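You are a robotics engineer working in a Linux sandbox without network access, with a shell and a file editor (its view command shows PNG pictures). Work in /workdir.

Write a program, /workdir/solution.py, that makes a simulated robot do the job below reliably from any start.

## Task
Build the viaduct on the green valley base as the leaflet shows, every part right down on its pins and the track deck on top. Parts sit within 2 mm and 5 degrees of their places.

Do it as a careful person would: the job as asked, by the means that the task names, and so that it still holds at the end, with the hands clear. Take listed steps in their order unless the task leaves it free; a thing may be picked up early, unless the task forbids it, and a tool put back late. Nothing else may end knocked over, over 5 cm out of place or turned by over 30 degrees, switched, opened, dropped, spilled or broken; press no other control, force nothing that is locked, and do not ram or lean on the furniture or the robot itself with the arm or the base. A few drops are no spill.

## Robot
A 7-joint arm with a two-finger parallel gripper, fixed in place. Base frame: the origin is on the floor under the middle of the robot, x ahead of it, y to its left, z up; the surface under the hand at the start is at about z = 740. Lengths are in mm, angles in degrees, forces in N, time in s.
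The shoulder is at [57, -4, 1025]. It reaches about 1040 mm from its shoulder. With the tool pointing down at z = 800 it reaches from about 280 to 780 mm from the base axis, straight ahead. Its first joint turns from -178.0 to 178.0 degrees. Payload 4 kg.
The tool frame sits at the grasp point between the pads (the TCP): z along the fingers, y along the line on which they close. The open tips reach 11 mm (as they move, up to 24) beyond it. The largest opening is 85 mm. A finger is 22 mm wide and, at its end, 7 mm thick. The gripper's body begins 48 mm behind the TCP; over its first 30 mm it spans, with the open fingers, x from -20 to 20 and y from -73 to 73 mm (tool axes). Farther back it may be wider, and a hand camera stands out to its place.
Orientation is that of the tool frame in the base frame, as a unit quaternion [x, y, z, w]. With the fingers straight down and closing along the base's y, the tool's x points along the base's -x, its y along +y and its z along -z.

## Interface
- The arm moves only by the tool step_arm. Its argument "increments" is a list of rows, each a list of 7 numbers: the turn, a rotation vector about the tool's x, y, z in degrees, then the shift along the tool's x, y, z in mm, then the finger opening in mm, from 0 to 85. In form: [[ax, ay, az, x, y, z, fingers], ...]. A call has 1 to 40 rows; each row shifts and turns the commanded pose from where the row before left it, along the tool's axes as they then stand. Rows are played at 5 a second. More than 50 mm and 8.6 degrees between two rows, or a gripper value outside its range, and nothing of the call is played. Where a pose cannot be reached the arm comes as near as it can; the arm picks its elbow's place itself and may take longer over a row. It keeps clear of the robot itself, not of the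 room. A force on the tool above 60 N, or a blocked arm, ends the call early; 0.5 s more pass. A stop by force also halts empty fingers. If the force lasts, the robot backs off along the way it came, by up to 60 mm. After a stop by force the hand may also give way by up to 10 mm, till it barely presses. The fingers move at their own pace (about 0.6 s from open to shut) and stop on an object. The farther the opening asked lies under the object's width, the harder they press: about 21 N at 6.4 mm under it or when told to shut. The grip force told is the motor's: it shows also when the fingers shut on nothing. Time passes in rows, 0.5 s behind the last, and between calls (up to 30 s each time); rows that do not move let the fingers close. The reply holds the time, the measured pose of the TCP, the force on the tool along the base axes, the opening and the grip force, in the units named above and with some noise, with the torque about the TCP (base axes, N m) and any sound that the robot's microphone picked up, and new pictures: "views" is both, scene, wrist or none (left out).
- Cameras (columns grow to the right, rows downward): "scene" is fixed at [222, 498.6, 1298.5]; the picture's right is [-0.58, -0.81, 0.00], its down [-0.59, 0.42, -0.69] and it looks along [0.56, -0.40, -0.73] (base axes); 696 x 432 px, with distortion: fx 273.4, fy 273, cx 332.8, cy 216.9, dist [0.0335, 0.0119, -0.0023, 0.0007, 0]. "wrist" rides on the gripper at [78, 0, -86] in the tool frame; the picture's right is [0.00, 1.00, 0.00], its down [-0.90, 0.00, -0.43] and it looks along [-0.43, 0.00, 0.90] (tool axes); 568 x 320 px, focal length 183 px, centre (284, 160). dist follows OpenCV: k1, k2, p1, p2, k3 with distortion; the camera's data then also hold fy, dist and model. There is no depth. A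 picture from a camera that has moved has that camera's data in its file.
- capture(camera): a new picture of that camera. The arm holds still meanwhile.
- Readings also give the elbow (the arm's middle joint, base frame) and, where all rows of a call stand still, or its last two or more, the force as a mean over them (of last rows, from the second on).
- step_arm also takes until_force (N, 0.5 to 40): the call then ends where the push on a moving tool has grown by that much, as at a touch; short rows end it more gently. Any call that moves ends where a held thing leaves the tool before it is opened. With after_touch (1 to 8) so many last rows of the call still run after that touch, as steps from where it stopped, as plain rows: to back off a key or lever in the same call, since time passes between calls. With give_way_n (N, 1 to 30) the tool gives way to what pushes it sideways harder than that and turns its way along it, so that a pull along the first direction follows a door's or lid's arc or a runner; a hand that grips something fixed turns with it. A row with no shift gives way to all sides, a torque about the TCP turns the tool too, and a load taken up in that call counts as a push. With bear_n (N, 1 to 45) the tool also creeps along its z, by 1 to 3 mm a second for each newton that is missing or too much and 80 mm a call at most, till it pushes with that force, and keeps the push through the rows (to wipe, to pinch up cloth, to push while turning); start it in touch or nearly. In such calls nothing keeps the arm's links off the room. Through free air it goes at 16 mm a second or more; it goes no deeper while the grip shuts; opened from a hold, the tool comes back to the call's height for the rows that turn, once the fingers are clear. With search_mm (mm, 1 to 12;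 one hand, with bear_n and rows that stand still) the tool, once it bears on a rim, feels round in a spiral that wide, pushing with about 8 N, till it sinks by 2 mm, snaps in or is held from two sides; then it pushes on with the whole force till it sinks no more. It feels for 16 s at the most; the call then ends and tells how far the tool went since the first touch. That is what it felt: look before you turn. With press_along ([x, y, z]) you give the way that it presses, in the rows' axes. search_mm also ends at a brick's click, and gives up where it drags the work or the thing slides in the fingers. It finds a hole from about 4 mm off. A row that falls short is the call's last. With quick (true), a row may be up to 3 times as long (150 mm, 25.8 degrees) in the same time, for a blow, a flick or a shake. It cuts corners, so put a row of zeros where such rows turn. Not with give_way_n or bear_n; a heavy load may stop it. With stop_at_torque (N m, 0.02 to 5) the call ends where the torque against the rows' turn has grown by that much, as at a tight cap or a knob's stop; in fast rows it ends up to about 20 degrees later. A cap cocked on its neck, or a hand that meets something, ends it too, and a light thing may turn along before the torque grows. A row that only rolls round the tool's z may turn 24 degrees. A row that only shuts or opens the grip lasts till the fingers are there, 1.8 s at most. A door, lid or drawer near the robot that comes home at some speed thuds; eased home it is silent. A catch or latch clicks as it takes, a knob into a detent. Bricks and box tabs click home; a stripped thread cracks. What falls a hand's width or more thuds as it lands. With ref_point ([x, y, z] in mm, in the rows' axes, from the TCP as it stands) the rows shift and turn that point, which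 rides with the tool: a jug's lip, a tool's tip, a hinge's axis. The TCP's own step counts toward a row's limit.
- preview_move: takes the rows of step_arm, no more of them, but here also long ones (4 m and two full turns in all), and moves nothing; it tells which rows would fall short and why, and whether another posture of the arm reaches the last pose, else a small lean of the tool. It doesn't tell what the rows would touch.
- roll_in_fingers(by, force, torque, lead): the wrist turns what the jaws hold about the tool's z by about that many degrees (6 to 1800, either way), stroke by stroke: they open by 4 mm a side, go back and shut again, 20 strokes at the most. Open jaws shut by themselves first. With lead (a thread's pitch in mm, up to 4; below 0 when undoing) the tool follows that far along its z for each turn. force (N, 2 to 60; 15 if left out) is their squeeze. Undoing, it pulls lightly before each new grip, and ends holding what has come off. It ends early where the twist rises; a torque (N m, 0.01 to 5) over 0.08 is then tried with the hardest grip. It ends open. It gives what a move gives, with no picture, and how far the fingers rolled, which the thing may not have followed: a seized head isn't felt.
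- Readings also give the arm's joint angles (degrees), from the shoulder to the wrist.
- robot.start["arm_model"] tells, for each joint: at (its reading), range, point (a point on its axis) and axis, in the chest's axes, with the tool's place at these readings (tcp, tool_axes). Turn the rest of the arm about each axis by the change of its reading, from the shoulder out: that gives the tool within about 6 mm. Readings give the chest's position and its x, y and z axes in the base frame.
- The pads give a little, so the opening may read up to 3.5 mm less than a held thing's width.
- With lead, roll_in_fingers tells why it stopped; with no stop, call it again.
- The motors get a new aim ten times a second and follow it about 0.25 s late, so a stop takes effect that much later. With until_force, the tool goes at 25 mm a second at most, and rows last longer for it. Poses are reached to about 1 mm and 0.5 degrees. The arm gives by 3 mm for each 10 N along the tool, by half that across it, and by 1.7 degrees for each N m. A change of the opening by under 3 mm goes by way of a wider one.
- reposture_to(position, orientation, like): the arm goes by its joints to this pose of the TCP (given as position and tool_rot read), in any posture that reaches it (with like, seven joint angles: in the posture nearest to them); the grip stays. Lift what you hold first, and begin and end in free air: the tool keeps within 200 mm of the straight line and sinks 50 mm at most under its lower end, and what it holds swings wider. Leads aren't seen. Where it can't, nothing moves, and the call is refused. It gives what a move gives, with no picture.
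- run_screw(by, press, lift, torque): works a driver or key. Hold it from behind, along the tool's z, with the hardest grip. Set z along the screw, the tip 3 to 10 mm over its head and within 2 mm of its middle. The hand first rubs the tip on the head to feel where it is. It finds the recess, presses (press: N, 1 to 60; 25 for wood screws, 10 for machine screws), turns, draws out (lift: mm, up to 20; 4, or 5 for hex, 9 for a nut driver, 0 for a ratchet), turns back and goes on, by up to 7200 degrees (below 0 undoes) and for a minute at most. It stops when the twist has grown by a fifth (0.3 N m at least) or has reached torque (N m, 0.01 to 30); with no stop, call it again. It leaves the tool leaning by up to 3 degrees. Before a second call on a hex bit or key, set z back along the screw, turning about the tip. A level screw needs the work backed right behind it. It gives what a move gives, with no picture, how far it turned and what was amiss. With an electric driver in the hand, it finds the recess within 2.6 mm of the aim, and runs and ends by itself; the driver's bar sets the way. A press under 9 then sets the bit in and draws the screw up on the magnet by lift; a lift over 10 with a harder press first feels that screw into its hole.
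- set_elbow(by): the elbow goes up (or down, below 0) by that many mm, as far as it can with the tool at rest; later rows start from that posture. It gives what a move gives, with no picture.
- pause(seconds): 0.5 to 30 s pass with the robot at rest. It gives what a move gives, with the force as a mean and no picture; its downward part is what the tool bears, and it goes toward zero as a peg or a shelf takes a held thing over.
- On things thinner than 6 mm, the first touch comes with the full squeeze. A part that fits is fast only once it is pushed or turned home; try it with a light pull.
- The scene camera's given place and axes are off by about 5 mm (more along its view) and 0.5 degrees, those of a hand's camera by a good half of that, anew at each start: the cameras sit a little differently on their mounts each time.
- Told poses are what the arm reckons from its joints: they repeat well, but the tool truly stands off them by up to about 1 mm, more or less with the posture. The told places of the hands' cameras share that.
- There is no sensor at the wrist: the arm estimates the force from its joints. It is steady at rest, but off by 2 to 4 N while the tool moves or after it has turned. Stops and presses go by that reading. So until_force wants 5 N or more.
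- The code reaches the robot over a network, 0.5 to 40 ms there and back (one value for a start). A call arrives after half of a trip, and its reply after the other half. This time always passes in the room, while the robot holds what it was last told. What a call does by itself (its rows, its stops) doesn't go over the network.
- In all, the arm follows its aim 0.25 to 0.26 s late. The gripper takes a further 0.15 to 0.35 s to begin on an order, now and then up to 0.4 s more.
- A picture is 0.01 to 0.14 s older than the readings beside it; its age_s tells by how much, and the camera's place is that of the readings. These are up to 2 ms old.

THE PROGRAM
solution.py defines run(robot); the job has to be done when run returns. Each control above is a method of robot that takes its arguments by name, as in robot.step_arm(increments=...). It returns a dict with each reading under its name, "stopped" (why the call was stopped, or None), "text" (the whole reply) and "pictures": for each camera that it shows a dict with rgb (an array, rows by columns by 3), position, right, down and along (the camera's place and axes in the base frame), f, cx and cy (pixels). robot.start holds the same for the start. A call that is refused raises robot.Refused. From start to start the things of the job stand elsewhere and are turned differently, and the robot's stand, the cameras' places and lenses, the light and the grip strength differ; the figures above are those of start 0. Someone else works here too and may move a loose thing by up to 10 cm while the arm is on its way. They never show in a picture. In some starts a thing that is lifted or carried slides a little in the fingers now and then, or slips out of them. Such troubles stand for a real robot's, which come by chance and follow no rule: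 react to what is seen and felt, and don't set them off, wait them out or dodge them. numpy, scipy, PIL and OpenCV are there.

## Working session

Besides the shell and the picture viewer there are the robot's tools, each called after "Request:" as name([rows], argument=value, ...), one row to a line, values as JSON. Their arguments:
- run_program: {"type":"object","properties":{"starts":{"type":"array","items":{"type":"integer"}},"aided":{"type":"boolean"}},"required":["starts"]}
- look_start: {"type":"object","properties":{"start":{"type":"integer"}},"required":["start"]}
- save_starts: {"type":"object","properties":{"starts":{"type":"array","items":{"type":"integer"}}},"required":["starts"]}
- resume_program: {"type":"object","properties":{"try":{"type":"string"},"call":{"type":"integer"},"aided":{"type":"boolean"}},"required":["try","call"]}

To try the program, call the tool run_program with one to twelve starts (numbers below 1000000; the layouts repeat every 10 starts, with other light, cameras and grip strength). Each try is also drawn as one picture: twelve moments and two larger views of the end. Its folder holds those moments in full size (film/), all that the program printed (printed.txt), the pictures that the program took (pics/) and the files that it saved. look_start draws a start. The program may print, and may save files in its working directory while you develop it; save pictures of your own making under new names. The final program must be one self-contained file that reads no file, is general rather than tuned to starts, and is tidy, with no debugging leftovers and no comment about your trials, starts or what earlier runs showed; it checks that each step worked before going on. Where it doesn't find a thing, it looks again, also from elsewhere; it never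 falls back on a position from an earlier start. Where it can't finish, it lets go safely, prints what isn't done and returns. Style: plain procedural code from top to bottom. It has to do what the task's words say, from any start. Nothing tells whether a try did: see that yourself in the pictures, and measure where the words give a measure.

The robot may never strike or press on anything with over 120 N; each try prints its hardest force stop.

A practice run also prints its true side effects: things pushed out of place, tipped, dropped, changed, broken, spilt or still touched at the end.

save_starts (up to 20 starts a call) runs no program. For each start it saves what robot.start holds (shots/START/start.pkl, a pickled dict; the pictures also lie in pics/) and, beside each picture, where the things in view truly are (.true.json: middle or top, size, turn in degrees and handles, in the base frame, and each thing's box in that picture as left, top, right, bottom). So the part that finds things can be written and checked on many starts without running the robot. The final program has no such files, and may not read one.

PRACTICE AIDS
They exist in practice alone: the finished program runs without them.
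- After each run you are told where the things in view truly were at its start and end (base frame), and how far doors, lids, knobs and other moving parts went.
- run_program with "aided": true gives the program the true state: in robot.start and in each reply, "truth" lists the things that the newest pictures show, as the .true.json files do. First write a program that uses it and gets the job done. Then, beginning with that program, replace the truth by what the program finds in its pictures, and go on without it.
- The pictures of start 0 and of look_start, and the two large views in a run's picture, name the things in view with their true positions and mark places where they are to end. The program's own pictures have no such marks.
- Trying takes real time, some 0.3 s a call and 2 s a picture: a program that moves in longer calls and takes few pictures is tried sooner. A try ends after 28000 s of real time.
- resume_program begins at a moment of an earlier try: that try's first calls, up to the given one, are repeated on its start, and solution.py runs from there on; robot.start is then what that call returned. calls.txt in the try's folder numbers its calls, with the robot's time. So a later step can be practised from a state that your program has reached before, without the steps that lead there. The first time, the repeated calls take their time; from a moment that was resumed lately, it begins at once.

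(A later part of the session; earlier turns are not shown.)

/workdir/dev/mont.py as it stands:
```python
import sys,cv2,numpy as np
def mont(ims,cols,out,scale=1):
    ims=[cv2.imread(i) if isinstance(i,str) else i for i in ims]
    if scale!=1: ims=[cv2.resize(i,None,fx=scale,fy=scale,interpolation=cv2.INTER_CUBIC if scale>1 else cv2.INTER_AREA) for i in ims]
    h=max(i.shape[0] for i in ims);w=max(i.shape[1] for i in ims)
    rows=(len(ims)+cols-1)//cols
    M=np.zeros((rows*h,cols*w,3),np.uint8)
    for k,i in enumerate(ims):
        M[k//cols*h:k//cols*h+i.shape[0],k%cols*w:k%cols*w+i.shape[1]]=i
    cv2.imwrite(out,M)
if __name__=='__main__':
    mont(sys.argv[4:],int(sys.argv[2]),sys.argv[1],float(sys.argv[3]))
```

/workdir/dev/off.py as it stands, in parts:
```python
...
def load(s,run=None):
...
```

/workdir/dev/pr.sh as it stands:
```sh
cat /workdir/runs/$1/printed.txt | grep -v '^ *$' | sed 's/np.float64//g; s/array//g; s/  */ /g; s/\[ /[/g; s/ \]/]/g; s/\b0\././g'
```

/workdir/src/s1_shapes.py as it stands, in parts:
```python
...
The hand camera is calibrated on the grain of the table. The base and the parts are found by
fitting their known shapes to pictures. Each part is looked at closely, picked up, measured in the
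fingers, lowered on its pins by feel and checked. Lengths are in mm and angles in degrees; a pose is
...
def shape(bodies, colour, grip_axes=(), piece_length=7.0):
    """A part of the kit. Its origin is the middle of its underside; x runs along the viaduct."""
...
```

Request:
run_program(starts=[20,21,22,23,24,25,26,27,28,29])

```text
start 20: the program ran to its end; ended at 1073 s after 561 calls; force stops 0; side effects: none; picture: runs/012_start20/film.png
truly, at the start (base frame, mm): stone abutment middle [608.0, -347.0, 771.0], turned 78.0 degrees; stone abutment middle [449.0, 127.0, 771.0], turned 11.0 degrees; pier footing middle [418.0, -9.0, 751.0], turned -155.0 degrees; short stone pier middle [540.0, -313.0, 763.0], turned -162.0 degrees; pier cap middle [437.0, 64.0, 748.0], turned -19.0 degrees; pier footing middle [491.0, 247.0, 751.0], turned 87.0 degrees; tall stone pier middle [664.0, -215.0, 775.0], turned 65.0 degrees; pier cap middle [642.0, -42.0, 748.0], turned -87.0 degrees; pier footing middle [691.0, 41.0, 751.0], turned 82.0 degrees; medium stone pier middle [688.0, -117.0, 769.0], turned -159.0 degrees; pier cap middle [591.0, -92.0, 748.0], turned 100.0 degrees; girder span middle [713.0, 231.0, 748.0], turned 14.0 degrees; girder span middle [588.0, 90.0, 748.0], turned -96.0 degrees; girder span middle [438.0, -189.0, 748.0], turned 24.0 degrees; girder span middle [421.0, -110.0, 748.0], turned -158.0 degrees; track deck middle [535.0, -56.0, 748.0], turned -91.0 degrees
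truly, at the end (base frame, mm): stone abutment middle [770.0, -247.0, 831.0], turned -91.0 degrees; stone abutment middle [770.0, 133.0, 831.0], turned 90.0 degrees; pier footing middle [770.0, -57.0, 763.0], turned -90.0 degrees; short stone pier middle [770.0, 33.0, 813.0], turned 90.0 degrees; pier cap middle [770.0, 33.0, 836.0], turned -90.0 degrees; pier footing middle [770.0, 33.0, 787.0], turned 90.0 degrees; tall stone pier middle [770.0, -57.0, 801.0], turned 90.0 degrees; pier cap middle [417.0, 162.0, 752.0], turned -179.0 degrees; pier footing middle [770.0, -159.0, 780.0], turned 90.0 degrees; medium stone pier middle [770.0, -189.0, 792.0], turned 90.0 degrees; pier cap middle [771.0, -57.0, 836.0], turned -90.0 degrees; girder span middle [713.0, 231.0, 748.0], turned 14.0 degrees; girder span middle [588.0, 90.0, 748.0], turned -96.0 degrees; girder span middle [438.0, -189.0, 748.0], turned 24.0 degrees; girder span middle [421.0, -110.0, 748.0], turned -158.0 degrees; track deck middle [535.0, -56.0, 748.0], turned -91.0 degrees

start 21: the program ran to its end; ended at 774 s after 384 calls; force stops 0; side effects: none; picture: runs/012_start21/film.png
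truly, at the start (base frame, mm): stone abutment middle [606.0, -172.0, 771.0], turned -38.0 degrees; stone abutment middle [616.0, 161.0, 771.0], turned -178.0 degrees; pier footing middle [399.0, 251.0, 751.0], turned -94.0 degrees; short stone pier middle [703.0, -209.0, 763.0], turned 86.0 degrees; pier cap middle [623.0, -101.0, 748.0], turned 10.0 degrees; pier footing middle [458.0, 358.0, 751.0], turned -129.0 degrees; tall stone pier middle [567.0, -234.0, 775.0], turned -102.0 degrees; pier cap middle [541.0, 410.0, 748.0], turned -175.0 degrees; pier footing middle [587.0, 35.0, 751.0], turned -118.0 degrees; medium stone pier middle [540.0, -110.0, 769.0], turned 94.0 degrees; pier cap middle [558.0, 103.0, 748.0], turned -62.0 degrees; girder span middle [364.0, 149.0, 748.0], turned 120.0 degrees; girder span middle [644.0, 276.0, 748.0], turned -128.0 degrees; girder span middle [402.0, -63.0, 748.0], turned 66.0 degrees; girder span middle [378.0, -197.0, 748.0], turned 60.0 degrees; track deck middle [492.0, 43.0, 748.0], turned -90.0 degrees
truly, at the end (base frame, mm): stone abutment middle [720.0, 233.0, 831.0], turned 90.0 degrees; stone abutment middle [720.0, -148.0, 831.0], turned -90.0 degrees; pier footing middle [720.0, -48.0, 775.0], turned 90.0 degrees; short stone pier middle [706.0, -210.0, 763.0], turned 87.0 degrees; pier cap middle [623.0, -101.0, 748.0], turned 10.0 degrees; pier footing middle [720.0, 133.0, 787.0], turned -90.0 degrees; tall stone pier middle [567.0, -234.0, 775.0], turned -102.0 degrees; pier cap middle [541.0, 410.0, 748.0], turned -175.0 degrees; pier footing middle [720.0, 43.0, 763.0], turned 90.0 degrees; medium stone pier middle [540.0, -110.0, 769.0], turned 94.0 degrees; pier cap middle [558.0, 103.0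, 748.0], turned -62.0 degrees; girder span middle [364.0, 149.0, 748.0], turned 120.0 degrees; girder span middle [644.0, 276.0, 748.0], turned -128.0 degrees; girder span middle [402.0, -63.0, 748.0], turned 66.0 degrees; girder span middle [378.0, -197.0, 748.0], turned 60.0 degrees; track deck middle [492.0, 43.0, 748.0], turned -90.0 degrees

start 22: the program ran to its end; ended at 1241 s after 585 calls; force stops 0; side effects: none; picture: runs/012_start22/film.png
truly, at the start (base frame, mm): stone abutment middle [569.0, -217.0, 771.0], turned -122.0 degrees; stone abutment middle [475.0, 232.0, 771.0], turned 69.0 degrees; pier footing middle [599.0, 337.0, 751.0], turned -135.0 degrees; short stone pier middle [352.0, -234.0, 763.0], turned -45.0 degrees; pier cap middle [792.0, 285.0, 748.0], turned -23.0 degrees; pier footing middle [408.0, -10.0, 751.0], turned 176.0 degrees; tall stone pier middle [374.0, -111.0, 775.0], turned 71.0 degrees; pier cap middle [540.0, 176.0, 748.0], turned 163.0 degrees; pier footing middle [600.0, 94.0, 751.0], turned -93.0 degrees; medium stone pier middle [597.0, -114.0, 769.0], turned 110.0 degrees; pier cap middle [446.0, -289.0, 748.0], turned 178.0 degrees; girder span middle [618.0, 208.0, 748.0], turned -56.0 degrees; girder span middle [602.0, -38.0, 748.0], turned 20.0 degrees; girder span middle [349.0, 103.0, 748.0], turned 39.0 degrees; girder span middle [551.0, -308.0, 748.0], turned 33.0 degrees; track deck middle [492.0, -7.0, 748.0], turned -90.0 degrees
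truly, at the end (base frame, mm): stone abutment middle [720.0, -197.0, 831.0], turned -89.0 degrees; stone abutment middle [720.0, 183.0, 831.0], turned 90.0 degrees; pier footing middle [720.0, -97.0, 775.0], turned -90.0 degrees; short stone pier middle [720.0, 83.0, 813.0], turned 91.0 degrees; pier cap middle [656.0, 7.0, 748.0], turned 175.0 degrees; pier footing middle [720.0, -7.0, 763.0], turned -90.0 degrees; tall stone pier middle [720.0, -45.0, 773.0], turned -90.0 degrees; pier cap middle [721.0, 83.0, 836.0], turned -90.0 degrees; pier footing middle [720.0, 83.0, 787.0], turned -89.0 degrees; medium stone pier middle [720.0, -97.0, 807.0], turned -90.0 degrees; pier cap middle [365.0, -148.0, 752.0], turned -179.0 degrees; girder span middle [618.0, 208.0, 748.0], turned -56.0 degrees; girder span middle [602.0, -37.0, 748.0], turned 21.0 degrees; girder span middle [349.0, 103.0, 748.0], turned 39.0 degrees; girder span middle [551.0, -308.0, 748.0], turned 33.0 degrees; track deck middle [492.0, -7.0, 748.0], turned -90.0 degrees

start 23: the program ran to its end; ended at 967 s after 493 calls; force stops 0; side effects: none; picture: runs/012_start23/film.png
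truly, at the start (base frame, mm): stone abutment middle [506.0, -377.0, 771.0], turned -166.0 degrees; stone abutment middle [569.0, -174.0, 771.0], turned 79.0 degrees; pier footing middle [603.0, -385.0, 751.0], turned -34.0 degrees; short stone pier middle [243.0, -437.0, 763.0], turned -117.0 degrees; pier cap middle [702.0, -194.0, 748.0], turned -16.0 degrees; pier footing middle [732.0, -293.0, 751.0], turned 39.0 degrees; tall stone pier middle [362.0, -274.0, 775.0], turned -118.0 degrees; pier cap middle [345.0, -667.0, 748.0], turned -140.0 degrees; pier footing middle [654.0, -295.0, 751.0], turned 55.0 degrees; medium stone pier middle [294.0, -635.0, 769.0], turned -117.0 degrees; pier cap middle [222.0, -491.0, 748.0], turned 137.0 degrees; girder span middle [462.0, -178.0, 748.0], turned 65.0 degrees; girder span middle [584.0, -261.0, 748.0], turned 32.0 degrees; girder span middle [420.0, -463.0, 748.0], turned -9.0 degrees; girder span middle [288.0, -293.0, 748.0], turned 112.0 degrees; track deck middle [406.0, -355.0, 748.0], turned -134.0 degrees
truly, at the end (base frame, mm): stone abutment middle [440.0, -649.0, 831.0], turned -136.0 degrees; stone abutment middle [709.0, -380.0, 831.0], turned 45.0 degrees; pier footing middle [511.0, -578.0, 775.0], turned -135.0 degrees; short stone pier middle [638.0, -451.0, 813.0], turned 45.0 degrees; pier cap middle [638.0, -451.0, 836.0], turned 46.0 degrees; pier footing middle [575.0, -515.0, 763.0], turned 45.0 degrees; tall stone pier middle [575.0, -515.0, 801.0], turned -135.0 degrees; pier cap middle [511.0, -578.0, 836.0], turned -135.0 degrees; pier footing middle [638.0, -451.0, 787.0], turned 45.0 degrees; medium stone pier middle [511.0, -578.0, 807.0], turned -135.0 degrees; pier cap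 middle [575.0, -514.0, 836.0], turned -135.0 degrees; girder span middle [479.0, -610.0, 848.0], turned -135.0 degrees; track deck middle [575.0, -514.0, 857.0], turned -135.0 degrees; viaduct leaflet middle [649.0, -676.0, 873.0], turned -129.0 degrees; concrete buffer stop middle [702.0, -68.0, 754.0], turned -47.0 degrees

start 24: the program ran to its end; ended at 769 s after 377 calls; force stops 0; side effects: none; picture: runs/012_start24/film.png
truly, at the start (base frame, mm): stone abutment middle [390.0, -193.0, 771.0], turned 147.0 degrees; stone abutment middle [626.0, 319.0, 771.0], turned -164.0 degrees; pier footing middle [556.0, 244.0, 751.0], turned 125.0 degrees; short stone pier middle [418.0, -73.0, 763.0], turned 109.0 degrees; pier cap middle [437.0, 357.0, 748.0], turned -133.0 degrees; pier footing middle [604.0, -61.0, 751.0], turned 103.0 degrees; tall stone pier middle [324.0, -97.0, 775.0], turned -178.0 degrees; pier cap middle [712.0, 309.0, 748.0], turned 50.0 degrees; pier footing middle [591.0, 78.0, 751.0], turned -174.0 degrees; medium stone pier middle [650.0, 134.0, 769.0], turned -62.0 degrees; pier cap middle [374.0, 35.0, 748.0], turned 95.0 degrees; girder span middle [401.0, 232.0, 748.0], turned 51.0 degrees; girder span middle [647.0, 52.0, 748.0], turned -84.0 degrees; girder span middle [521.0, -214.0, 748.0], turned -16.0 degrees; girder span middle [563.0, -141.0, 748.0], turned -31.0 degrees; track deck middle [477.0, 103.0, 748.0], turned -90.0 degrees
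truly, at the end (base frame, mm): stone abutment middle [720.0, -148.0, 831.0], turned -90.0 degrees; stone abutment middle [720.0, 233.0, 831.0], turned 90.0 degrees; pier footing middle [720.0, -47.0, 775.0], turned 90.0 degrees; short stone pier middle [720.0, 133.0, 813.0], turned -89.0 degrees; pier cap middle [720.0, 133.0, 836.0], turned -89.0 degrees; pier footing middle [720.0, 42.0, 763.0], turned -90.0 degrees; tall stone pier middle [720.0, 42.0, 801.0], turned -89.0 degrees; pier cap middle [720.0, -48.0, 836.0], turned 90.0 degrees; pier footing middle [720.0, 133.0, 787.0], turned -90.0 degrees; medium stone pier middle [720.0, -47.0, 807.0], turned -91.0 degrees; pier cap middle [720.0, 42.0, 836.0], turned -90.0 degrees; girder span middle [720.0, 178.0, 848.0], turned -90.0 degrees; girder span middle [720.0, -93.0, 848.0], turned -90.0 degrees; girder span middle [720.0, -3.0, 848.0], turned 90.0 degrees; girder span middle [720.0, 87.0, 848.0], turned 90.0 degrees; track deck middle [720.0, 42.0, 857.0], turned 90.0 degrees

start 25: the program ran to its end; ended at 1026 s after 482 calls; force stops 0; side effects: none; picture: runs/012_start25/film.png
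truly, at the start (base frame, mm): stone abutment middle [448.0, -155.0, 771.0], turned 5.0 degrees; stone abutment middle [629.0, 359.0, 771.0], turned -176.0 degrees; pier footing middle [780.0, 317.0, 751.0], turned 3.0 degrees; short stone pier middle [654.0, -244.0, 763.0], turned 141.0 degrees; pier cap middle [478.0, 43.0, 748.0], turned -75.0 degrees; pier footing middle [649.0, 75.0, 751.0], turned 79.0 degrees; tall stone pier middle [731.0, -205.0, 775.0], turned -37.0 degrees; pier cap middle [673.0, -99.0, 748.0], turned 24.0 degrees; pier footing middle [647.0, 243.0, 751.0], turned -18.0 degrees; medium stone pier middle [616.0, -143.0, 769.0], turned -96.0 degrees; pier cap middle [535.0, -183.0, 748.0], turned 31.0 degrees; girder span middle [675.0, 1.0, 748.0], turned -30.0 degrees; girder span middle [442.0, 292.0, 748.0], turned -175.0 degrees; girder span middle [395.0, 68.0, 748.0], turned -29.0 degrees; girder span middle [456.0, -62.0, 748.0], turned 154.0 degrees; track deck middle [557.0, 113.0, 748.0], turned -92.0 degrees
truly, at the end (base frame, mm): stone abutment middle [770.0, -148.0, 831.0], turned -91.0 degrees; stone abutment middle [770.0, 233.0, 831.0], turned 90.0 degrees; pier footing middle [770.0, -47.0, 775.0], turned -90.0 degrees; short stone pier middle [770.0, 133.0, 813.0], turned -90.0 degrees; pier cap middle [770.0, 133.0, 836.0], turned -91.0 degrees; pier footing middle [770.0, 133.0, 787.0], turned 90.0 degrees; tall stone pier middle [770.0, 43.0, 801.0], turned -90.0 degrees; pier cap middle [770.0, 43.0, 836.0], turned -90.0 degrees; pier footing middle [770.0, 43.0, 763.0], turned 90.0 degrees; medium stone pier middle [770.0, -47.0, 807.0], turned -90.0 degrees; pier cap middle [771.0, -47.0, 836.0], turned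 91.0 degrees; girder span middle [770.0, 178.0, 848.0], turned 90.0 degrees; girder span middle [770.0, -3.0, 848.0], turned -90.0 degrees; girder span middle [770.0, -93.0, 848.0], turned 90.0 degrees; girder span middle [770.0, 88.0, 848.0], turned 90.0 degrees; track deck middle [770.0, 44.0, 857.0], turned -90.0 degrees

start 26: the program ran to its end; ended at 907 s after 450 calls; force stops 0; side effects: none; picture: runs/012_start26/film.png
truly, at the start (base frame, mm): stone abutment middle [795.0, -266.0, 771.0], turned 22.0 degrees; stone abutment middle [361.0, 102.0, 771.0], turned 108.0 degrees; pier footing middle [513.0, 265.0, 751.0], turned 58.0 degrees; short stone pier middle [318.0, -243.0, 763.0], turned -23.0 degrees; pier cap middle [704.0, -307.0, 748.0], turned -179.0 degrees; pier footing middle [433.0, 48.0, 751.0], turned -129.0 degrees; tall stone pier middle [371.0, -128.0, 775.0], turned -11.0 degrees; pier cap middle [582.0, 201.0, 748.0], turned 166.0 degrees; pier footing middle [594.0, 62.0, 751.0], turned 152.0 degrees; medium stone pier middle [644.0, -170.0, 769.0], turned -174.0 degrees; pier cap middle [449.0, -68.0, 748.0], turned 145.0 degrees; girder span middle [689.0, 196.0, 748.0], turned 47.0 degrees; girder span middle [602.0, -41.0, 748.0], turned 25.0 degrees; girder span middle [572.0, -227.0, 748.0], turned 121.0 degrees; girder span middle [424.0, -305.0, 748.0], turned 118.0 degrees; track deck middle [505.0, -64.0, 748.0], turned -90.0 degrees
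truly, at the end (base frame, mm): stone abutment middle [720.0, -248.0, 831.0], turned -89.0 degrees; stone abutment middle [720.0, 133.0, 831.0], turned 90.0 degrees; pier footing middle [720.0, -148.0, 775.0], turned 90.0 degrees; short stone pier middle [720.0, 32.0, 813.0], turned 90.0 degrees; pier cap middle [720.0, -148.0, 836.0], turned 90.0 degrees; pier footing middle [720.0, -58.0, 763.0], turned 90.0 degrees; tall stone pier middle [720.0, -58.0, 801.0], turned -90.0 degrees; pier cap middle [720.0, -58.0, 836.0], turned 90.0 degrees; pier footing middle [720.0, 32.0, 787.0], turned -90.0 degrees; medium stone pier middle [720.0, -148.0, 807.0], turned 90.0 degrees; pier cap middle [720.0, 32.0, 836.0], turned 90.0 degrees; girder span middle [720.0, -193.0, 848.0], turned 90.0 degrees; girder span middle [720.0, 78.0, 848.0], turned 90.0 degrees; girder span middle [720.0, -13.0, 848.0], turned -90.0 degrees; girder span middle [720.0, -103.0, 848.0], turned -90.0 degrees; track deck middle [719.0, -57.0, 857.0], turned -90.0 degrees

start 27: the program ran to its end; ended at 860 s after 436 calls; force stops 0; side effects: none; picture: runs/012_start27/film.png
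truly, at the start (base frame, mm): stone abutment middle [463.0, 14.0, 771.0], turned 24.0 degrees; stone abutment middle [791.0, 287.0, 771.0], turned 57.0 degrees; pier footing middle [441.0, 160.0, 751.0], turned -89.0 degrees; short stone pier middle [538.0, -290.0, 763.0], turned 148.0 degrees; pier cap middle [507.0, -117.0, 748.0], turned -8.0 degrees; pier footing middle [429.0, 226.0, 751.0], turned 101.0 degrees; tall stone pier middle [422.0, -115.0, 775.0], turned -84.0 degrees; pier cap middle [663.0, -4.0, 748.0], turned 4.0 degrees; pier footing middle [631.0, 286.0, 751.0], turned 118.0 degrees; medium stone pier middle [638.0, -202.0, 769.0], turned -69.0 degrees; girder span middle [662.0, 99.0, 748.0], turned -102.0 degrees; girder span middle [719.0, 228.0, 748.0], turned 5.0 degrees; girder span middle [412.0, -211.0, 748.0], turned 17.0 degrees; girder span middle [676.0, -82.0, 748.0], turned 156.0 degrees; track deck middle [563.0, -27.0, 748.0], turned -88.0 degrees; concrete buffer stop middle [544.0, 398.0, 754.0], turned -2.0 degrees
truly, at the end (base frame, mm): stone abutment middle [770.0, -197.0, 831.0], turned -90.0 degrees; stone abutment middle [770.0, 183.0, 831.0], turned 90.0 degrees; pier footing middle [770.0, -97.0, 775.0], turned -90.0 degrees; short stone pier middle [770.0, 83.0, 813.0], turned -91.0 degrees; pier cap middle [770.0, 83.0, 836.0], turned 89.0 degrees; pier footing middle [770.0, 83.0, 787.0], turned 90.0 degrees; tall stone pier middle [770.0, -7.0, 801.0], turned 90.0 degrees; pier cap middle [770.0, -7.0, 836.0], turned 91.0 degrees; pier footing middle [770.0, -7.0, 763.0], turned 90.0 degrees; medium stone pier middle [770.0, -97.0, 807.0], turned -90.0 degrees; pier cap middle [770.0, -97.0, 836.0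], turned 90.0 degrees; girder span middle [770.0, -52.0, 848.0], turned -90.0 degrees; girder span middle [770.0, -142.0, 848.0], turned -90.0 degrees; girder span middle [770.0, 38.0, 848.0], turned -90.0 degrees; girder span middle [770.0, 128.0, 848.0], turned -90.0 degrees; track deck middle [770.0, -6.0, 857.0], turned -90.0 degrees

start 28: the program ran to its end; ended at 820 s after 418 calls; force stops 0; side effects: none; picture: runs/012_start28/film.png
truly, at the start (base frame, mm): stone abutment middle [450.0, -42.0, 771.0], turned 55.0 degrees; stone abutment middle [477.0, 204.0, 771.0], turned -41.0 degrees; pier footing middle [613.0, 119.0, 751.0], turned -8.0 degrees; short stone pier middle [622.0, 44.0, 763.0], turned -174.0 degrees; pier cap middle [693.0, -75.0, 748.0], turned -99.0 degrees; pier footing middle [818.0, 336.0, 751.0], turned -42.0 degrees; tall stone pier middle [591.0, -60.0, 775.0], turned -164.0 degrees; pier cap middle [723.0, -208.0, 748.0], turned -154.0 degrees; pier footing middle [477.0, 66.0, 751.0], turned -139.0 degrees; medium stone pier middle [687.0, 64.0, 769.0], turned -132.0 degrees; pier cap middle [381.0, 48.0, 748.0], turned -68.0 degrees; girder span middle [609.0, 266.0, 748.0], turned 160.0 degrees; girder span middle [548.0, 358.0, 748.0], turned 22.0 degrees; girder span middle [646.0, -196.0, 748.0], turned -110.0 degrees; girder span middle [438.0, -170.0, 748.0], turned -154.0 degrees; track deck middle [542.0, 43.0, 748.0], turned -90.0 degrees
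truly, at the end (base frame, mm): stone abutment middle [770.0, -147.0, 831.0], turned -90.0 degrees; stone abutment middle [770.0, 233.0, 831.0], turned 90.0 degrees; pier footing middle [770.0, 43.0, 763.0], turned 90.0 degrees; short stone pier middle [770.0, 133.0, 813.0], turned 90.0 degrees; pier cap middle [771.0, 43.0, 836.0], turned -91.0 degrees; pier footing middle [770.0, -47.0, 775.0], turned -90.0 degrees; tall stone pier middle [770.0, 43.0, 801.0], turned -90.0 degrees; pier cap middle [770.0, -47.0, 836.0], turned 90.0 degrees; pier footing middle [770.0, 133.0, 787.0], turned 90.0 degrees; medium stone pier middle [771.0, -47.0, 807.0], turned 90.0 degrees; pier cap middle [770.0, 133.0, 836.0], turned -91.0 degrees; girder span middle [770.0, 88.0, 848.0], turned -90.0 degrees; girder span middle [770.0, -92.0, 848.0], turned -90.0 degrees; girder span middle [770.0, 178.0, 848.0], turned 90.0 degrees; girder span middle [770.0, -2.0, 848.0], turned -90.0 degrees; track deck middle [770.0, 43.0, 857.0], turned -90.0 degrees

start 29: the program ran to its end; ended at 822 s after 402 calls; force stops 0; side effects: none; picture: runs/012_start29/film.png
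truly, at the start (base frame, mm): stone abutment middle [447.0, -140.0, 771.0], turned 167.0 degrees; stone abutment middle [579.0, 53.0, 771.0], turned -170.0 degrees; pier footing middle [777.0, 176.0, 751.0], turned 46.0 degrees; short stone pier middle [568.0, -402.0, 763.0], turned -124.0 degrees; pier cap middle [602.0, -120.0, 748.0], turned 38.0 degrees; pier footing middle [645.0, -8.0, 751.0], turned -174.0 degrees; tall stone pier middle [579.0, -239.0, 775.0], turned -103.0 degrees; pier cap middle [361.0, -119.0, 748.0], turned -153.0 degrees; pier footing middle [671.0, 177.0, 751.0], turned 10.0 degrees; medium stone pier middle [618.0, -300.0, 769.0], turned 12.0 degrees; pier cap middle [651.0, -243.0, 748.0], turned -163.0 degrees; girder span middle [427.0, 160.0, 748.0], turned 151.0 degrees; girder span middle [378.0, 30.0, 748.0], turned -81.0 degrees; girder span middle [444.0, -307.0, 748.0], turned 168.0 degrees; girder span middle [392.0, -201.0, 748.0], turned 176.0 degrees; track deck middle [510.0, -70.0, 748.0], turned -90.0 degrees
truly, at the end (base frame, mm): stone abutment middle [720.0, -297.0, 831.0], turned -90.0 degrees; stone abutment middle [720.0, 83.0, 831.0], turned 90.0 degrees; pier footing middle [720.0, -107.0, 763.0], turned 90.0 degrees; short stone pier middle [720.0, -17.0, 813.0], turned 90.0 degrees; pier cap middle [720.0, -108.0, 836.0], turned 90.0 degrees; pier footing middle [720.0, -197.0, 775.0], turned -90.0 degrees; tall stone pier middle [720.0, -108.0, 801.0], turned -90.0 degrees; pier cap middle [720.0, -18.0, 836.0], turned 90.0 degrees; pier footing middle [720.0, -17.0, 787.0], turned -90.0 degrees; medium stone pier middle [720.0, -198.0, 807.0], turned 90.0 degrees; pier cap middle [720.0, -197.0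, 836.0], turned 90.0 degrees; girder span middle [720.0, 27.0, 848.0], turned -90.0 degrees; girder span middle [720.0, -242.0, 848.0], turned 90.0 degrees; girder span middle [720.0, -153.0, 848.0], turned -90.0 degrees; girder span middle [720.0, -63.0, 848.0], turned -90.0 degrees; track deck middle [719.0, -108.0, 857.0], turned -90.0 degrees
```

```bash
cd /workdir; bash dev/pr.sh 012_start20 | grep -v -E ' work | look |  ?grip ' | cut -c1-170 | sed -n '1,200p' | awk '/STEP/{n++} n>=8' | head -90
```

```text
[173] STEP ('short pier', -90) True ('short pier', ([541., -313.]), (.2))
[183] hand [-.04 .32 -.62] .75 [-.42 .98 .08] .78
[190] hand [-.02 -.18 .57] .77 [-.98 1.13 -.12] .8
[191] lowered (0, 0) -.24 [.28 .38 . .21 -.11 -.3] [-2.7, -.9, 7.1]
[195] seated? [-.22 .36 . . . -.8] .0 .63
[195] STEP ('tall pier', 0) True ('tall pier', ([665., -214.]), (.3))
[202] hand [-.15 .6 -.11] .74 [-1.72 1.33 .44] .75
[208] hand [.13 -.09 .11] .77 [-1.13 1.39 .6] .78
[209] lowered (0, 0) -.28 [-1.07 .2 . -.12 -. .21] [-1.8, 1.2, 4.7]
[213] seated? [-.07 -.11 . . . .02] .0 .65
[213] STEP ('medium pier', 90) True ('medium pier', ([689., -116.]), (.3))
[221] hand [. .33 -.58] .74 [-1.19 1.95 -.82] .77
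[227] hand [.04 .15 .32] .73 [-1.22 1.48 .19] .78
[228] lowered (0, 0) .26 [.81 .28 .22 .29 -.02 -.17] [-1.1, -.7, 5.6]
[232] seated? [.47 .04 . . . -1.15] .0 .55
[232] STEP ('cap', -90) True ('cap', ([437., 64.]), (.6))
[239] hand [-.39 -. -.18] .73 [-1.38 2.06 -1.92] .77
[243] hand [-.29 -.01 .17] .77 [-.6 -.55 2.06] .79
[244] lowered (0, 0) -.22 [-.24 -.09 -.1 .49 .1 .02] [-1.1, -.4, 6.0]
[248] seated? [-.26 -.49 . . . -.03] .0 .87
[248] STEP ('cap', 0) True ('cap', ([591., -92.]), (.7))
[255] hand [-.18 .07 .12] .84 [-.36 .41 .22] .84
[260] hand [.1 -.02 -.09] .75 [-.18 .19 .38] .75
[261] lowered (0, 0) -.68 [-1.03 -.05 -.5 .01 -.23 -.22] [-.6, -.9, 5.0]
[265] seated? [-.09 -.3 . . . -.19] .0 .85
[265] STEP ('cap', 90) True ('cap', ([642., -41.]), (.8))
[273] hand [-.14 -.07 -.06] .81 [-.35 .65 -.94] .82
[278] SLID [1.76 -.13 .46] .58 [11.62 -1.9 -19.35] .72
[279] lowered (0, 0) 12.29 [1.19 .16 11.13 .54 4.66 -.31] [-1.0, 2.2, .6]
[282] hand [-.06 -.1 .61] .68 [1.94 -4.38 1.85] .76
[283] lowered (1.1, 0) -5.2 [1.45 -.37 -5.7 .18 .33 .21] [.0, -.2, -.7]
[287] seated? [-2.2 .96 . . . -.3] .0 .26
[304] seated? [6.04 -1.33 .05 1.51 -.94 -2.31] .75 .17
[317] searched 5 [] [('cap', ([788.69, -88.17, 757.8]), ([., ., 1.]), (.86))]
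[317] STEP ('cap', 90) False ('cap', ([789., -88.]), (4.1))
[333] parked 2.15
[347] searched 5 [] [('cap', ([410.38, 164. , 745.8]), ([., ., 1.]), (.8))]
[347] STEP ('cap', 90) True ('cap', ([410., 164.]), (.8))
[354] hand [-.56 -.04 .14] .78 [-1.27 1.26 -.61] .81
[359] hand [.51 .03 -.23] .67 [-.74 -.15 3.63] .75
[360] lowered (0, 0) -5.37 [.95 .47 -5.38 .62 -.24 .07] [-.1, .3, .0]
[364] seated? [2.41 -3.73 . . . -2.94] .0 .06
[379] seated? [.58 -3.8 -3.1 11.08 -.04 1.63] .59 .11
[392] searched 5 [] [('cap', ([766.54, -95.53, 764.53]), ([.71, . , -.71]), (.52))]
[392] STEP ('cap', 90) False ('cap', ([767., -96.]), (2.9))
# 407 REFUSED reposture_to it found no way there; nothing moved
# 411 REFUSED reposture_to it found no way there; nothing moved
# 415 REFUSED reposture_to it found no way there; nothing moved
[415] NO WAY
# 416 REFUSED reposture_to it found no way there; nothing moved
# 417 REFUSED reposture_to it found no way there; nothing moved
# 418 REFUSED reposture_to it found no way there; nothing moved
# 419 REFUSED reposture_to it found no way there; nothing moved
# 420 REFUSED reposture_to it found no way there; nothing moved
# 423 REFUSED reposture_to it found no way there; nothing moved
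# 426 REFUSED reposture_to it found no way there; nothing moved
# 429 REFUSED reposture_to it found no way there; nothing moved
# 432 REFUSED reposture_to it found no way there; nothing moved
# 435 REFUSED reposture_to it found no way there; nothing moved
[435] NO WAY
[438] parked 1.4
[452] searched 5 [] [('cap', ([409.65, 160.75, 752.53]), ([.71, . , -.71]), (.48))]
[452] STEP ('cap', 90) False ('cap', ([410., 161.]), (1.1))
[466] parked 2.7
[480] searched 5 [] [('cap', ([408.37, 163.44, 752.53]), ([.71, . , -.71]), (.66))]
[480] STEP ('cap', 90) False ('cap', ([408., 163.]), (1.4))
[494] parked 3.76
[508] searched 5 [] [('cap', ([411.04, 162.97, 751.8]), ([1., ., .]), (.78))]
[508] STEP ('cap', 90) False ('cap', ([411., 163.]), (.4))
[515] BAD GRIP [.58 .23 .25 .08 .11 -.04] [-.7, .7, .2]
[529] searched 5 [] [('cap', ([413.87, 162.73, 751.8]), ([1., ., .]), (.75))]
[529] STEP ('cap', 90) False ('cap', ([414., 163.]), (.4))
[536] BAD GRIP [.35 .15 -.07 -.09 .11 -.16] [.7, -.3, .1]
[550] searched 5 [] [('cap', ([416.64, 162.81, 751.8]), ([1., ., .]), (.75))]
[550] STEP ('cap', 90) False ('cap', ([417., 163.]), (.4))
[557] BAD GRIP [-.41 .03 .07 .05 .11 -.36] [-.3, .9, -.9]
Not done: the cap at 90 mm from the middle of the base.
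Not done: the girder at -135 mm from the middle of the base.
Not done: the girder at -45 mm from the middle of the base.
Not done: the girder at 45 mm from the middle of the base.
Not done: the girder at 135 mm from the middle of the base.
Not done: the deck at 0 mm from the middle of the base.
real 1152 cpu 142 pics 142
```

```bash
cd /workdir/dev && cat > pics.py <<'EOF'
import sys,pickle,numpy as np,cv2
from mont import mont
log=pickle.load(open(f'/workdir/runs/{sys.argv[1]}/log.pkl','rb'))
sc=float(sys.argv[2]); ims=[]
for a in sys.argv[3:]:
    i=int(a.rstrip('c'))
    while not (isinstance(log[i][2],dict) and log[i][2].get('pictures')): i-=1
    p=log[i][2]['pictures']; im=np.ascontiguousarray(np.array(p.get('wrist',p.get('scene'))['rgb'],np.uint8)[...,::-1])
    if a.endswith('c'): im=np.ascontiguousarray(im[20:280,154:414])
    im=cv2.resize(im,None,fx=sc,fy=sc,interpolation=cv2.INTER_CUBIC)
    cv2.putText(im,str(i),(4,16),0,.6,(0,0,255),2); ims.append(im)
mont(ims,max(1,1700//ims[0].shape[1]),'/workdir/tmp/a.png',1)
EOF
cat > calls.py <<'EOF'
import sys,pickle,numpy as np
log=pickle.load(open(f'/workdir/runs/{sys.argv[1]}/log.pkl','rb'))
for i in range(int(sys.argv[2]),int(sys.argv[3])+1):
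    n,k,r=log[i]
    a=(len(k['increments']),k['increments'][0][6],k.get('until_force',''),k.get('views','')) if 'increments' in k else np.round(k.get('like',0)).tolist()
    print(i,n[:4],*a, r if isinstance(r,str) else f"t{r['t']} {r['position']} w{r['gripper_width']} g{r['grip_force']} F{r['contact_force']} {(r['stopped'] or '')[:70]} {r.get('sound') or ''}"+(f" {r['joint angles']}" if len(sys.argv)>4 else ''))
EOF
python3 pics.py 012_start20 1.6 273c 278c 282c 287c; python3 calls.py 012_start20 273 287
```

```text
273 step 1 0.0  wrist t564.5 [641.6, -36.9, 766.8] w38.1 g29.8 F[-0.5, -1.1, 0.7]  
274 step 2 0.0   t565.5 [642.2, -37.2, 779.1] w38.1 g29.1 F[0.3, -0.5, 0.6]  
275 step 4 0.0   t566.8 [641.6, -36.9, 854.9] w38.1 g29.5 F[1.0, 0.1, -0.3]  
276 step 1 0.0   t567.5 [641.3, -37.0, 873.7] w38.1 g30.0 F[0.4, -0.4, -0.2]  
277 repo -7.0 70.0 0.0 16.0 10.0 91.0 -82.0 t570.7 [770.5, -143.0, 883.9] w38.1 g30.2 F[0.6, -0.3, -0.1]  
278 step 1 0.0  wrist t571.4 [770.5, -142.7, 884.6] w38.1 g29.9 F[0.6, -0.2, -0.2]  
279 step 9 0.0 8.0  t573.7 [770.8, -136.3, 859.5] w38.1 g29.8 F[-1.0, 2.2, 0.6] stopped in row 8: the force on the tool changed by as much as was aske 
280 step 2 0.0   t574.6 [770.7, -136.4, 859.6] w38.1 g30.1 F[-1.0, 1.9, -0.2]  
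281 step 3 0.0   t575.8 [771.2, -137.9, 876.8] w38.1 g30.0 F[-0.3, -0.3, -0.6]  
282 step 1 0.0  wrist t576.5 [770.8, -137.6, 876.2] w38.1 g30.1 F[0.2, -0.1, -0.3]  
283 step 12 0.0 8.0  t579.5 [770.5, -135.1, 841.8] w38.1 g30.1 F[0.0, -0.2, -0.7]  
284 step 2 48.000000000000114   t581.0 [770.7, -134.8, 842.7] w47.9 g0.0 F[0.4, 0.0, -0.3]  
285 step 2 48.000000000000114   t581.9 [770.8, -134.9, 854.1] w47.9 g0.1 F[1.2, -0.8, -1.0]  
286 step 2 48.000000000000114   t582.9 [770.6, -135.5, 894.3] w47.9 g0.0 F[1.0, -0.7, -0.4]  
287 step 1 48.000000000000114  wrist t583.6 [770.8, -135.4, 894.4] w47.9 g0.0 F[1.2, -0.9, 0.2]  
```

View /workdir/tmp/a.png

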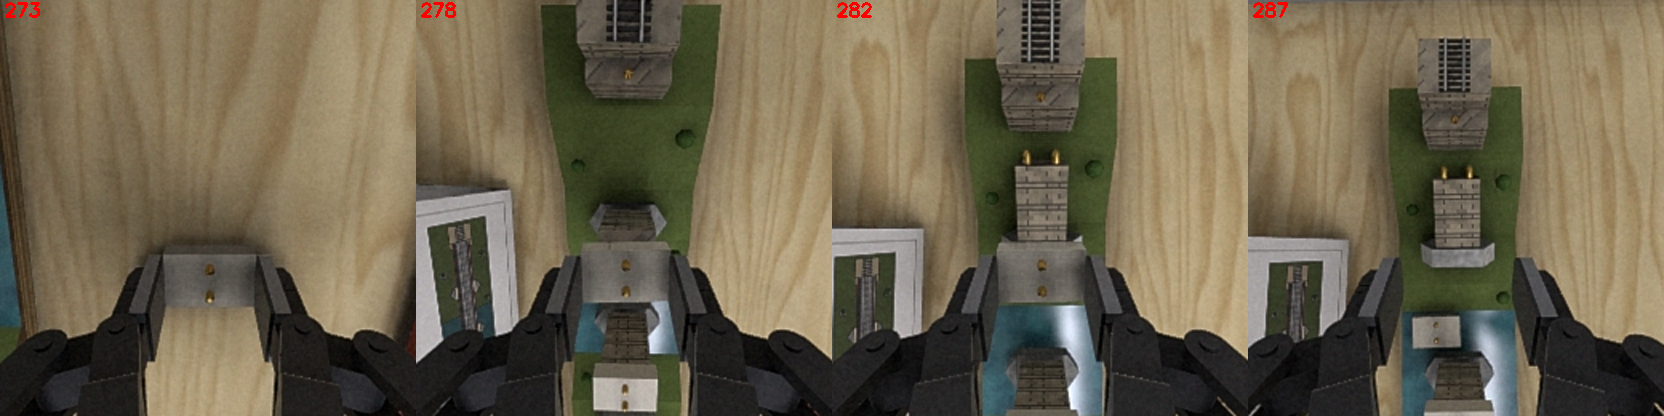

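```bash
cd /workdir && bash dev/pr.sh 012_start21 | grep -v -E ' work ' | cut -c1-150 | awk '/STEP/{n++} n>=6' | head -24; echo; bash dev/pr.sh 012_start22 | grep -v -E ' work | look | grip ' | cut -c1-150 | awk '/STEP/{n++} n>=9' | head -40
```

```text
[119] STEP ('footing', 90) True ('footing', ([400., 250.]), (3.1))
[122] look [-.32 .24 .15] .88
[126] grip 26.1 26.0 [-.13 -.05 .47]
[126] hand [-.36 -.37 -.01] .84 [.53 .04 -.55] .77
[131] hand [-.01 -.06 .12] .83 [.16 -.24 .1] .83
[132] lowered (0, 0) -.43 [-.48 -.04 .1 .11 -.12 -.17] [-1.9, 2.1, 5.4]
[136] seated? [-.06 -.13 . . . -.39] .0 .85
[136] STEP ('short pier', -90) True ('short pier', ([703., -210.]), (.8))
[142] look [.02 -.02 .96] .74
[146] grip 32.0 32.0 [-.24 .21 .36]
[146] hand [.86 -1.65 2.26] .38 [-4.75 3.37 -.52] .38
[146] BAD GRIP [-.24 .21 .36 . .16 .02] [1.2, .8, -.3]
[165] searched 5 [] [('short pier', ([703.76, -210.01, 758.8]), ([., ., 1.]), (.79))]
[165] STEP ('short pier', -90) True ('short pier', ([704., -210.]), (.7))
[169] look [.05 -.21 .23] .73
[173] grip 32.0 32.0 [-.1 .86 -.04]
[173] hand [-1.44 -1.51 1.55] .37 [-4.45 .35 -3.36] .44
[173] BAD GRIP [-.1 .86 -.04 -. -. -.23] [.1, -1.7, -.9]
[192] searched 5 [] [('short pier', ([704.54, -210.05, 758.8]), ([., ., 1.]), (.76))]
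[192] STEP ('short pier', -90) True ('short pier', ([705., -210.]), (.7))
[200] look [-.05 -.16 -.99] .8
[204] grip 32.0 32.0 [-.69 .17 -.84]
[204] hand [-1.14 .07 .71] .39 [-.08 1.13 1.4] .4
[204] BAD GRIP [-.69 .17 -.84 -.16 .01 -.03] [-.7, .1, -.4]

[231] STEP ('cap', -90) True ('cap', ([540., 177.]), (.5))
[238] hand [-.73 -.58 -1.02] .68 [-3.05 4.22 -2.24] .7
[242] hand [.26 -.02 .96] .77 [.14 -1.49 3.06] .79
[243] lowered (0, 0) -.21 [-.25 -1.36 -.3 .01 -.21 .05] [-2.5, -1.0, 7.3]
[247] seated? [-.16 -.67 . . . -.] .0 .89
[247] STEP ('cap', 0) True ('cap', ([792., 285.]), (1.1))
[256] SLID [-.6 -.5 -.11] .71 [.26 2.86 -9.02] .85
[262] hand [-.21 -.57 -.02] .69 [4.8 -12.54 13.37] .55
[263] lowered (0, 0) 3.73 [-1.01 .19 3.85 .18 .94 -.12] [.9, 1.5, .8]
[266] hand [.03 .03 .14] .64 [-1.69 -3.22 10.98] .76
[267] lowered (1.1, 0) 4.49 [.02 .26 4.64 .28 .37 -.03] [-.3, -1.2, 2.2]
[270] SLID [-.04 -.01 -.07] .68 [6.68 -8.47 1.02] .84
[271] lowered (-1.1, 0) 7.21 [-.68 .15 7.91 .1 -. .01] [-.3, .9, 1.8]
[274] hand [-.04 -.19 -.18] .7 [-.29 .36 .08] .7
[275] lowered (0, 1.1) -5.78 [-.57 .65 -5.16 .12 -.14 -.25] [1.2, -.2, 2.3]
[279] seated? [2.86 1.11 . . . -.95] .0 .32
[295] seated? [7.01 6.42 2.76 6.31 .42 -2.75] 4.97 .25
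[306] searched 5 [] [('cap', ([653.86, 5.32, 746.2]), ([., ., 1.]), (.51))]
[306] STEP ('cap', 0) True ('cap', ([446., -288.]), (1.5))
[313] hand [.52 -1.14 -.27] .75 [-2.14 2.64 -1.63] .68
[320] hand [.06 -.18 .07] .8 [-.23 -.35 1.07] .84
[321] lowered (0, 0) -4.96 [1.04 .76 -4.43 .34 -.06 .33] [.5, .9, .6]
[325] seated? [.73 -.21 . . . .17] .0 .05
[340] seated? [1.67 1.87 -9.79 4.44 -4.05 -.01] -7.47 .2
[351] searched 5 [] [('cap', ([719.77, 26.81, 764.93]), ([.71, . , -.71]), (.5))]
[351] STEP ('cap', 0) True ('cap', ([654., 5.]), (4.3))
[358] hand [-2.13 1.64 3.91] .34 [8.55 -3.59 -19.82] .38
[358] BAD GRIP [.1 -.43 .12 -.45 .14 -.16] [-.6, .6, -1.1]
[372] searched 5 ['cap'] [('cap', ([719.77, 26.81, 764.93]), ([.71, . , -.71]), (.5))]
[400] surveyed 14 ['cap'] [('cap', ([719.77, 26.81, 764.93]), ([.71, . , -.71]), (.5))]
[400] STEP ('cap', 0) False ('cap', ([720., 27.]), (2.5))
[415] parked 5.3
[429] searched 5 ['cap'] [('cap', ([358.48, -147.27, 752.93]), ([.71, . , -.71]), (.64))]
[457] surveyed 14 ['cap'] [('cap', ([358.48, -147.27, 752.93]), ([.71, . , -.71]), (.64))]
[457] STEP ('cap', 0) False ('cap', ([358., -147.]), (2.0))
[471] parked 3.56
[485] searched 5 ['cap'] [('cap', ([360.35, -147.28, 752.2]), ([-1., ., .]), (.79))]
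[513] surveyed 14 [] [('cap', ([571.28, 445.02, 752.2]), ([1., ., .]), (.53))]
[513] STEP ('cap', 0) False ('cap', ([360., -147.]), (.6))
[520] BAD GRIP [.16 .99 .42 -.38 -.14 -.11] [-1.2, 1.9, -.7]
```

```bash
cd /workdir && for s in 23 24 25 26 27 28 29; do echo == $s; bash dev/pr.sh 012_start$s | grep -E 'SLI|GONE|BAD|NO |REFUS|POSTURE|surveyed|lowered \((-|1|2|0, [-12])|False|real|^# ' | cut -c1-150 | head -14; bash dev/pr.sh 012_start$s | tail -12 | grep -E 'lowered|seated'; done
```

```text
== 23
[64] SLID [.89 1.32 -.53] .48 [-1.71 6.29 .55] .7
[107] STEP ('footing', 90) False ('footing', ([603., -385.]), (3.3))
# 180 reposture_to 362.8 the held thing left the tool; the commanded pose is now the measured one {'heard': 'thud'}
# 180 POSTURE [-45. 59. . 38. -. 73. .] [-43.1, 34.1, 2.5, 85.6, -4.3, 51.0, 13.3]
[181] SLIPPED [466.5 -385.7 913.5]
[369] lowered (1.1, 0) 3.56 [.22 .08 3.08 2.62 -.41 .85] [.5, 2.7, .4]
[373] lowered (-1.1, 0) 3.97 [-.17 .15 3.15 2.63 -.14 .8] [-.8, .9, .9]
[377] lowered (0, 1.1) 3.62 [-.16 .21 3.15 2.63 -.15 .71] [-.2, 1.2, .4]
[381] lowered (0, -1.1) 3.77 [-.09 .15 3.08 2.9 -.38 .79] [-1.0, 2.6, 2.1]
[385] lowered (2.2, 0) 6.24 [.53 -.33 5.58 2.73 -.33 1.16] [1.0, .5, .3]
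[389] lowered (-2.2, 0) 3.61 [-.27 -.17 3.06 2.52 -.25 1.11] [-1.5, .8, .3]
[393] lowered (0, 2.2) 8.03 [.66 2.06 7.55 2.95 -.81 .86] [.5, -.8, -.1]
[397] lowered (0, -2.2) 3.41 [-.06 -.99 2.97 2.65 -.3 .83] [-.3, 1.5, 1.3]
[445] SLIPPED [406.4 -355.4 854.6]
[471] lowered (0, 0) 2.1 [-1. .06 .77 -3.32 -.04 -.2] [.4, 1.4, 1.4]
[477] lowered (1.1, 0) 1.05 [.39 -.92 .68 -3.47 -.1 .06] [1.3, 1.0, 1.0]
[492] seated? [-.36 -.36 .29 -1.21 -.1 .35] .92 .69
== 24
[297] STEP ('girder', 135) False ('girder', ([646., 53.]), (6.3))
real 871 cpu 79 pics 92
[359] lowered (0, 0) -.44 [-.68 .43 -.13 -.09 .65 .06] [-.2, .3, 1.6]
[376] seated? [.87 .53 .2 .67 -.08 .04] .61 .84
== 25
[39] BAD GRIP [-.65 .06 -.84 .2 -.25 .47] [.8, -.7, .5]
[77] BAD GRIP [.88 1. -2.5 -.15 -.33 -.05] [.4, -.8, 3.1]
[97] BAD GRIP [.47 .95 -2.06 .31 .44 .15] [-1.1, 1.1, 5.9]
[148] lowered (1.1, 0) 6.65 [1.44 .86 8.01 .16 -.25 .08] [1.7, -.4, 2.7]
[152] lowered (-1.1, 0) 4.88 [.55 -.51 6.21 .16 .11 -.03] [-.2, -1.8, -1.0]
[156] lowered (0, 1.1) 4.53 [.64 -.68 5.7 .05 .11 -.09] [-1.4, -2.5, -1.7]
[160] lowered (0, -1.1) -.9 [.52 -.97 .22 .28 -. -.02] [-1.1, -.1, 6.7]
[185] STEP ('footing', 90) False ('footing', ([781., 318.]), (6.7))
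[260] BAD GRIP [.09 -.14 -.95 -.2 -.1 .25] [-.6, 1.3, .0]
real 1138 cpu 145 pics 122
[461] lowered (0, 0) -1.15 [-.7 .72 -.19 -.07 -.16 -.15] [.1, -4.1, 7.2]
[481] seated? [.46 -.01 .44 -.62 .02 -.06] .68 .84
== 26
[65] SLID [.12 .12 -.89] .72 [-2.05 1.24 1.54] .87
[70] lowered (1.1, 0) 8.36 [-.22 .37 3.57 -. -.06 -.05] [-.2, .8, -.1]
[74] lowered (-1.1, 0) 4.26 [-.61 -.15 -1.43 .19 -.06 -.1] [-.7, 1.3, 1.2]
[78] lowered (0, 1.1) 2.99 [-.5 .24 -1.42 .11 .02 -.15] [1.1, .1, 1.9]
[82] lowered (0, -1.1) 3.36 [-.54 .19 -1.65 .19 -.22 -.09] [-2.3, -2.3, -.3]
[86] lowered (2.2, 0) 3.19 [-.39 .21 -1.3 -.25 .19 .05] [-2.5, 2.7, 2.6]
[90] lowered (-2.2, 0) 4.01 [-.54 -.08 -1.57 .33 -.39 -.01] [1.5, -5.0, .7]
[94] lowered (0, 2.2) 5.48 [-.31 .17 3.38 -.24 .02 -.08] [.6, -.4, -.2]
[98] lowered (0, -2.2) 2.14 [-.5 -.1 -1.62 .43 .02 -.04] [.3, -1.7, 2.3]
[289] STEP ('cap', 90) False ('cap', ([703., -307.]), (2.8))
real 1006 cpu 87 pics 108
[433] lowered (0, 0) -.11 [.47 -.01 -.08 -.1 -.33 .21] [-1.3, .4, 6.4]
[449] seated? [.84 .25 .55 -.89 -.09 .18] 1.04 .82
== 27
[45] SLID [.1 .14 -.16] .52 [-1.35 .51 1.64] .66
[82] SLID [.01 .08 .12] .59 [1.03 -2.15 -.06] .72
[95] BAD GRIP [-.05 -.03 .37 . -.34 .15] [-.2, .9, -1.5]
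[127] lowered (1.1, 0) 5.07 [.97 -.9 6.31 .24 -.23 .25] [-2.6, 1.2, 1.4]
[131] lowered (-1.1, 0) 5.29 [-.04 -.62 6.61 -.22 -. .12] [-.2, .2, 1.5]
[135] lowered (0, 1.1) 5.64 [-.11 -.26 6.81 -.45 .34 .14] [-2.4, 1.2, 2.0]
[139] lowered (0, -1.1) 4.65 [.41 -1.18 5.91 -.11 .23 -.13] [1.4, -.1, -.3]
[143] lowered (2.2, 0) 5.13 [1.14 -.82 6.4 .35 . .04] [-1.7, .6, 1.0]
[147] lowered (-2.2, 0) 5.36 [-.14 -.6 6.61 -.22 -.23 .18] [.0, -.4, -.2]
[151] lowered (0, 2.2) 6.6 [-.24 1.84 7.81 -.11 -.23 .05] [-.5, .1, 2.6]
[155] lowered (0, -2.2) -1.2 [.39 -1.79 . .35 .23 -.08] [4.4, .0, 6.0]
[232] SLID [-.12 .96 -.21] .36 [-.29 4.05 .52] .73
[272] STEP ('cap', 90) False ('cap', ([771., -255.]), (8.5))
[397] lowered (1.1, 0) .98 [-.07 .58 2.58 -.83 .98 .] [-.6, 1.5, 7.1]
[416] lowered (0, 0) .98 [-.08 .79 .5 -.32 -. -.02] [-.4, -2.2, 6.7]
[435] seated? [.08 -.1 .64 -2.05 -.01 .04] 1.18 .62
== 28
[77] SLIPPED [476.9 65.9 856.]
# 78 step_arm 200.4 stopped in row 1: the held thing left the tool; the commanded pose is now the measured one {'stopped in row 1': 'the held thing le
# 117 reposture_to 283.1 the held thing left the tool; the commanded pose is now the measured one {'heard': 'thud'}
[118] SLIPPED [767.7 45.6 874.8]
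[342] lowered (1.1, 0) 1.52 [.42 -.09 1.6 .32 -.04 .39] [-1.2, -.5, 7.3]
[347] lowered (-1.1, 0) 2.18 [-.72 -.1 1.7 .08 .04 -.41] [1.7, -1.2, .8]
[353] lowered (0, 1.1) 1.1 [-.32 .77 1.7 .16 .12 .07] [-2.9, .1, 4.8]
[395] lowered (1.1, 0) .75 [.68 -.71 .09 -.34 .16 .01] [-2.8, -4.0, 12.1]
real 969 cpu 82 pics 103
[389] lowered (0, 0) 3.81 [-2.12 -.3 3.02 -.24 -.24 -.04] [-.8, -.2, 2.0]
[395] lowered (1.1, 0) .75 [.68 -.71 .09 -.34 .16 .01] [-2.8, -4.0, 12.1]
[417] seated? [.58 -.46 .23 -.94 .01 .02] .5 .8
== 29
[110] STEP ('footing', 90) False ('footing', ([645., -8.]), (2.5))
[240] BAD GRIP [-.25 -.67 -.32 -.03 -.25 -.18] [2.4, -.3, 1.3]
[384] lowered (1.1, 0) 1.02 [1. -1.05 . .09 .01 -.17] [2.4, -1.5, 3.6]
real 951 cpu 88 pics 100
[378] lowered (0, 0) 3.63 [-1.49 -1.01 2.58 .18 .41 -.26] [-.7, 1.5, .6]
[384] lowered (1.1, 0) 1.02 [1. -1.05 . .09 .01 -.17] [2.4, -1.5, 3.6]
[401] seated? [-.48 .37 .6 -.79 .01 -.06] .82 .75
```

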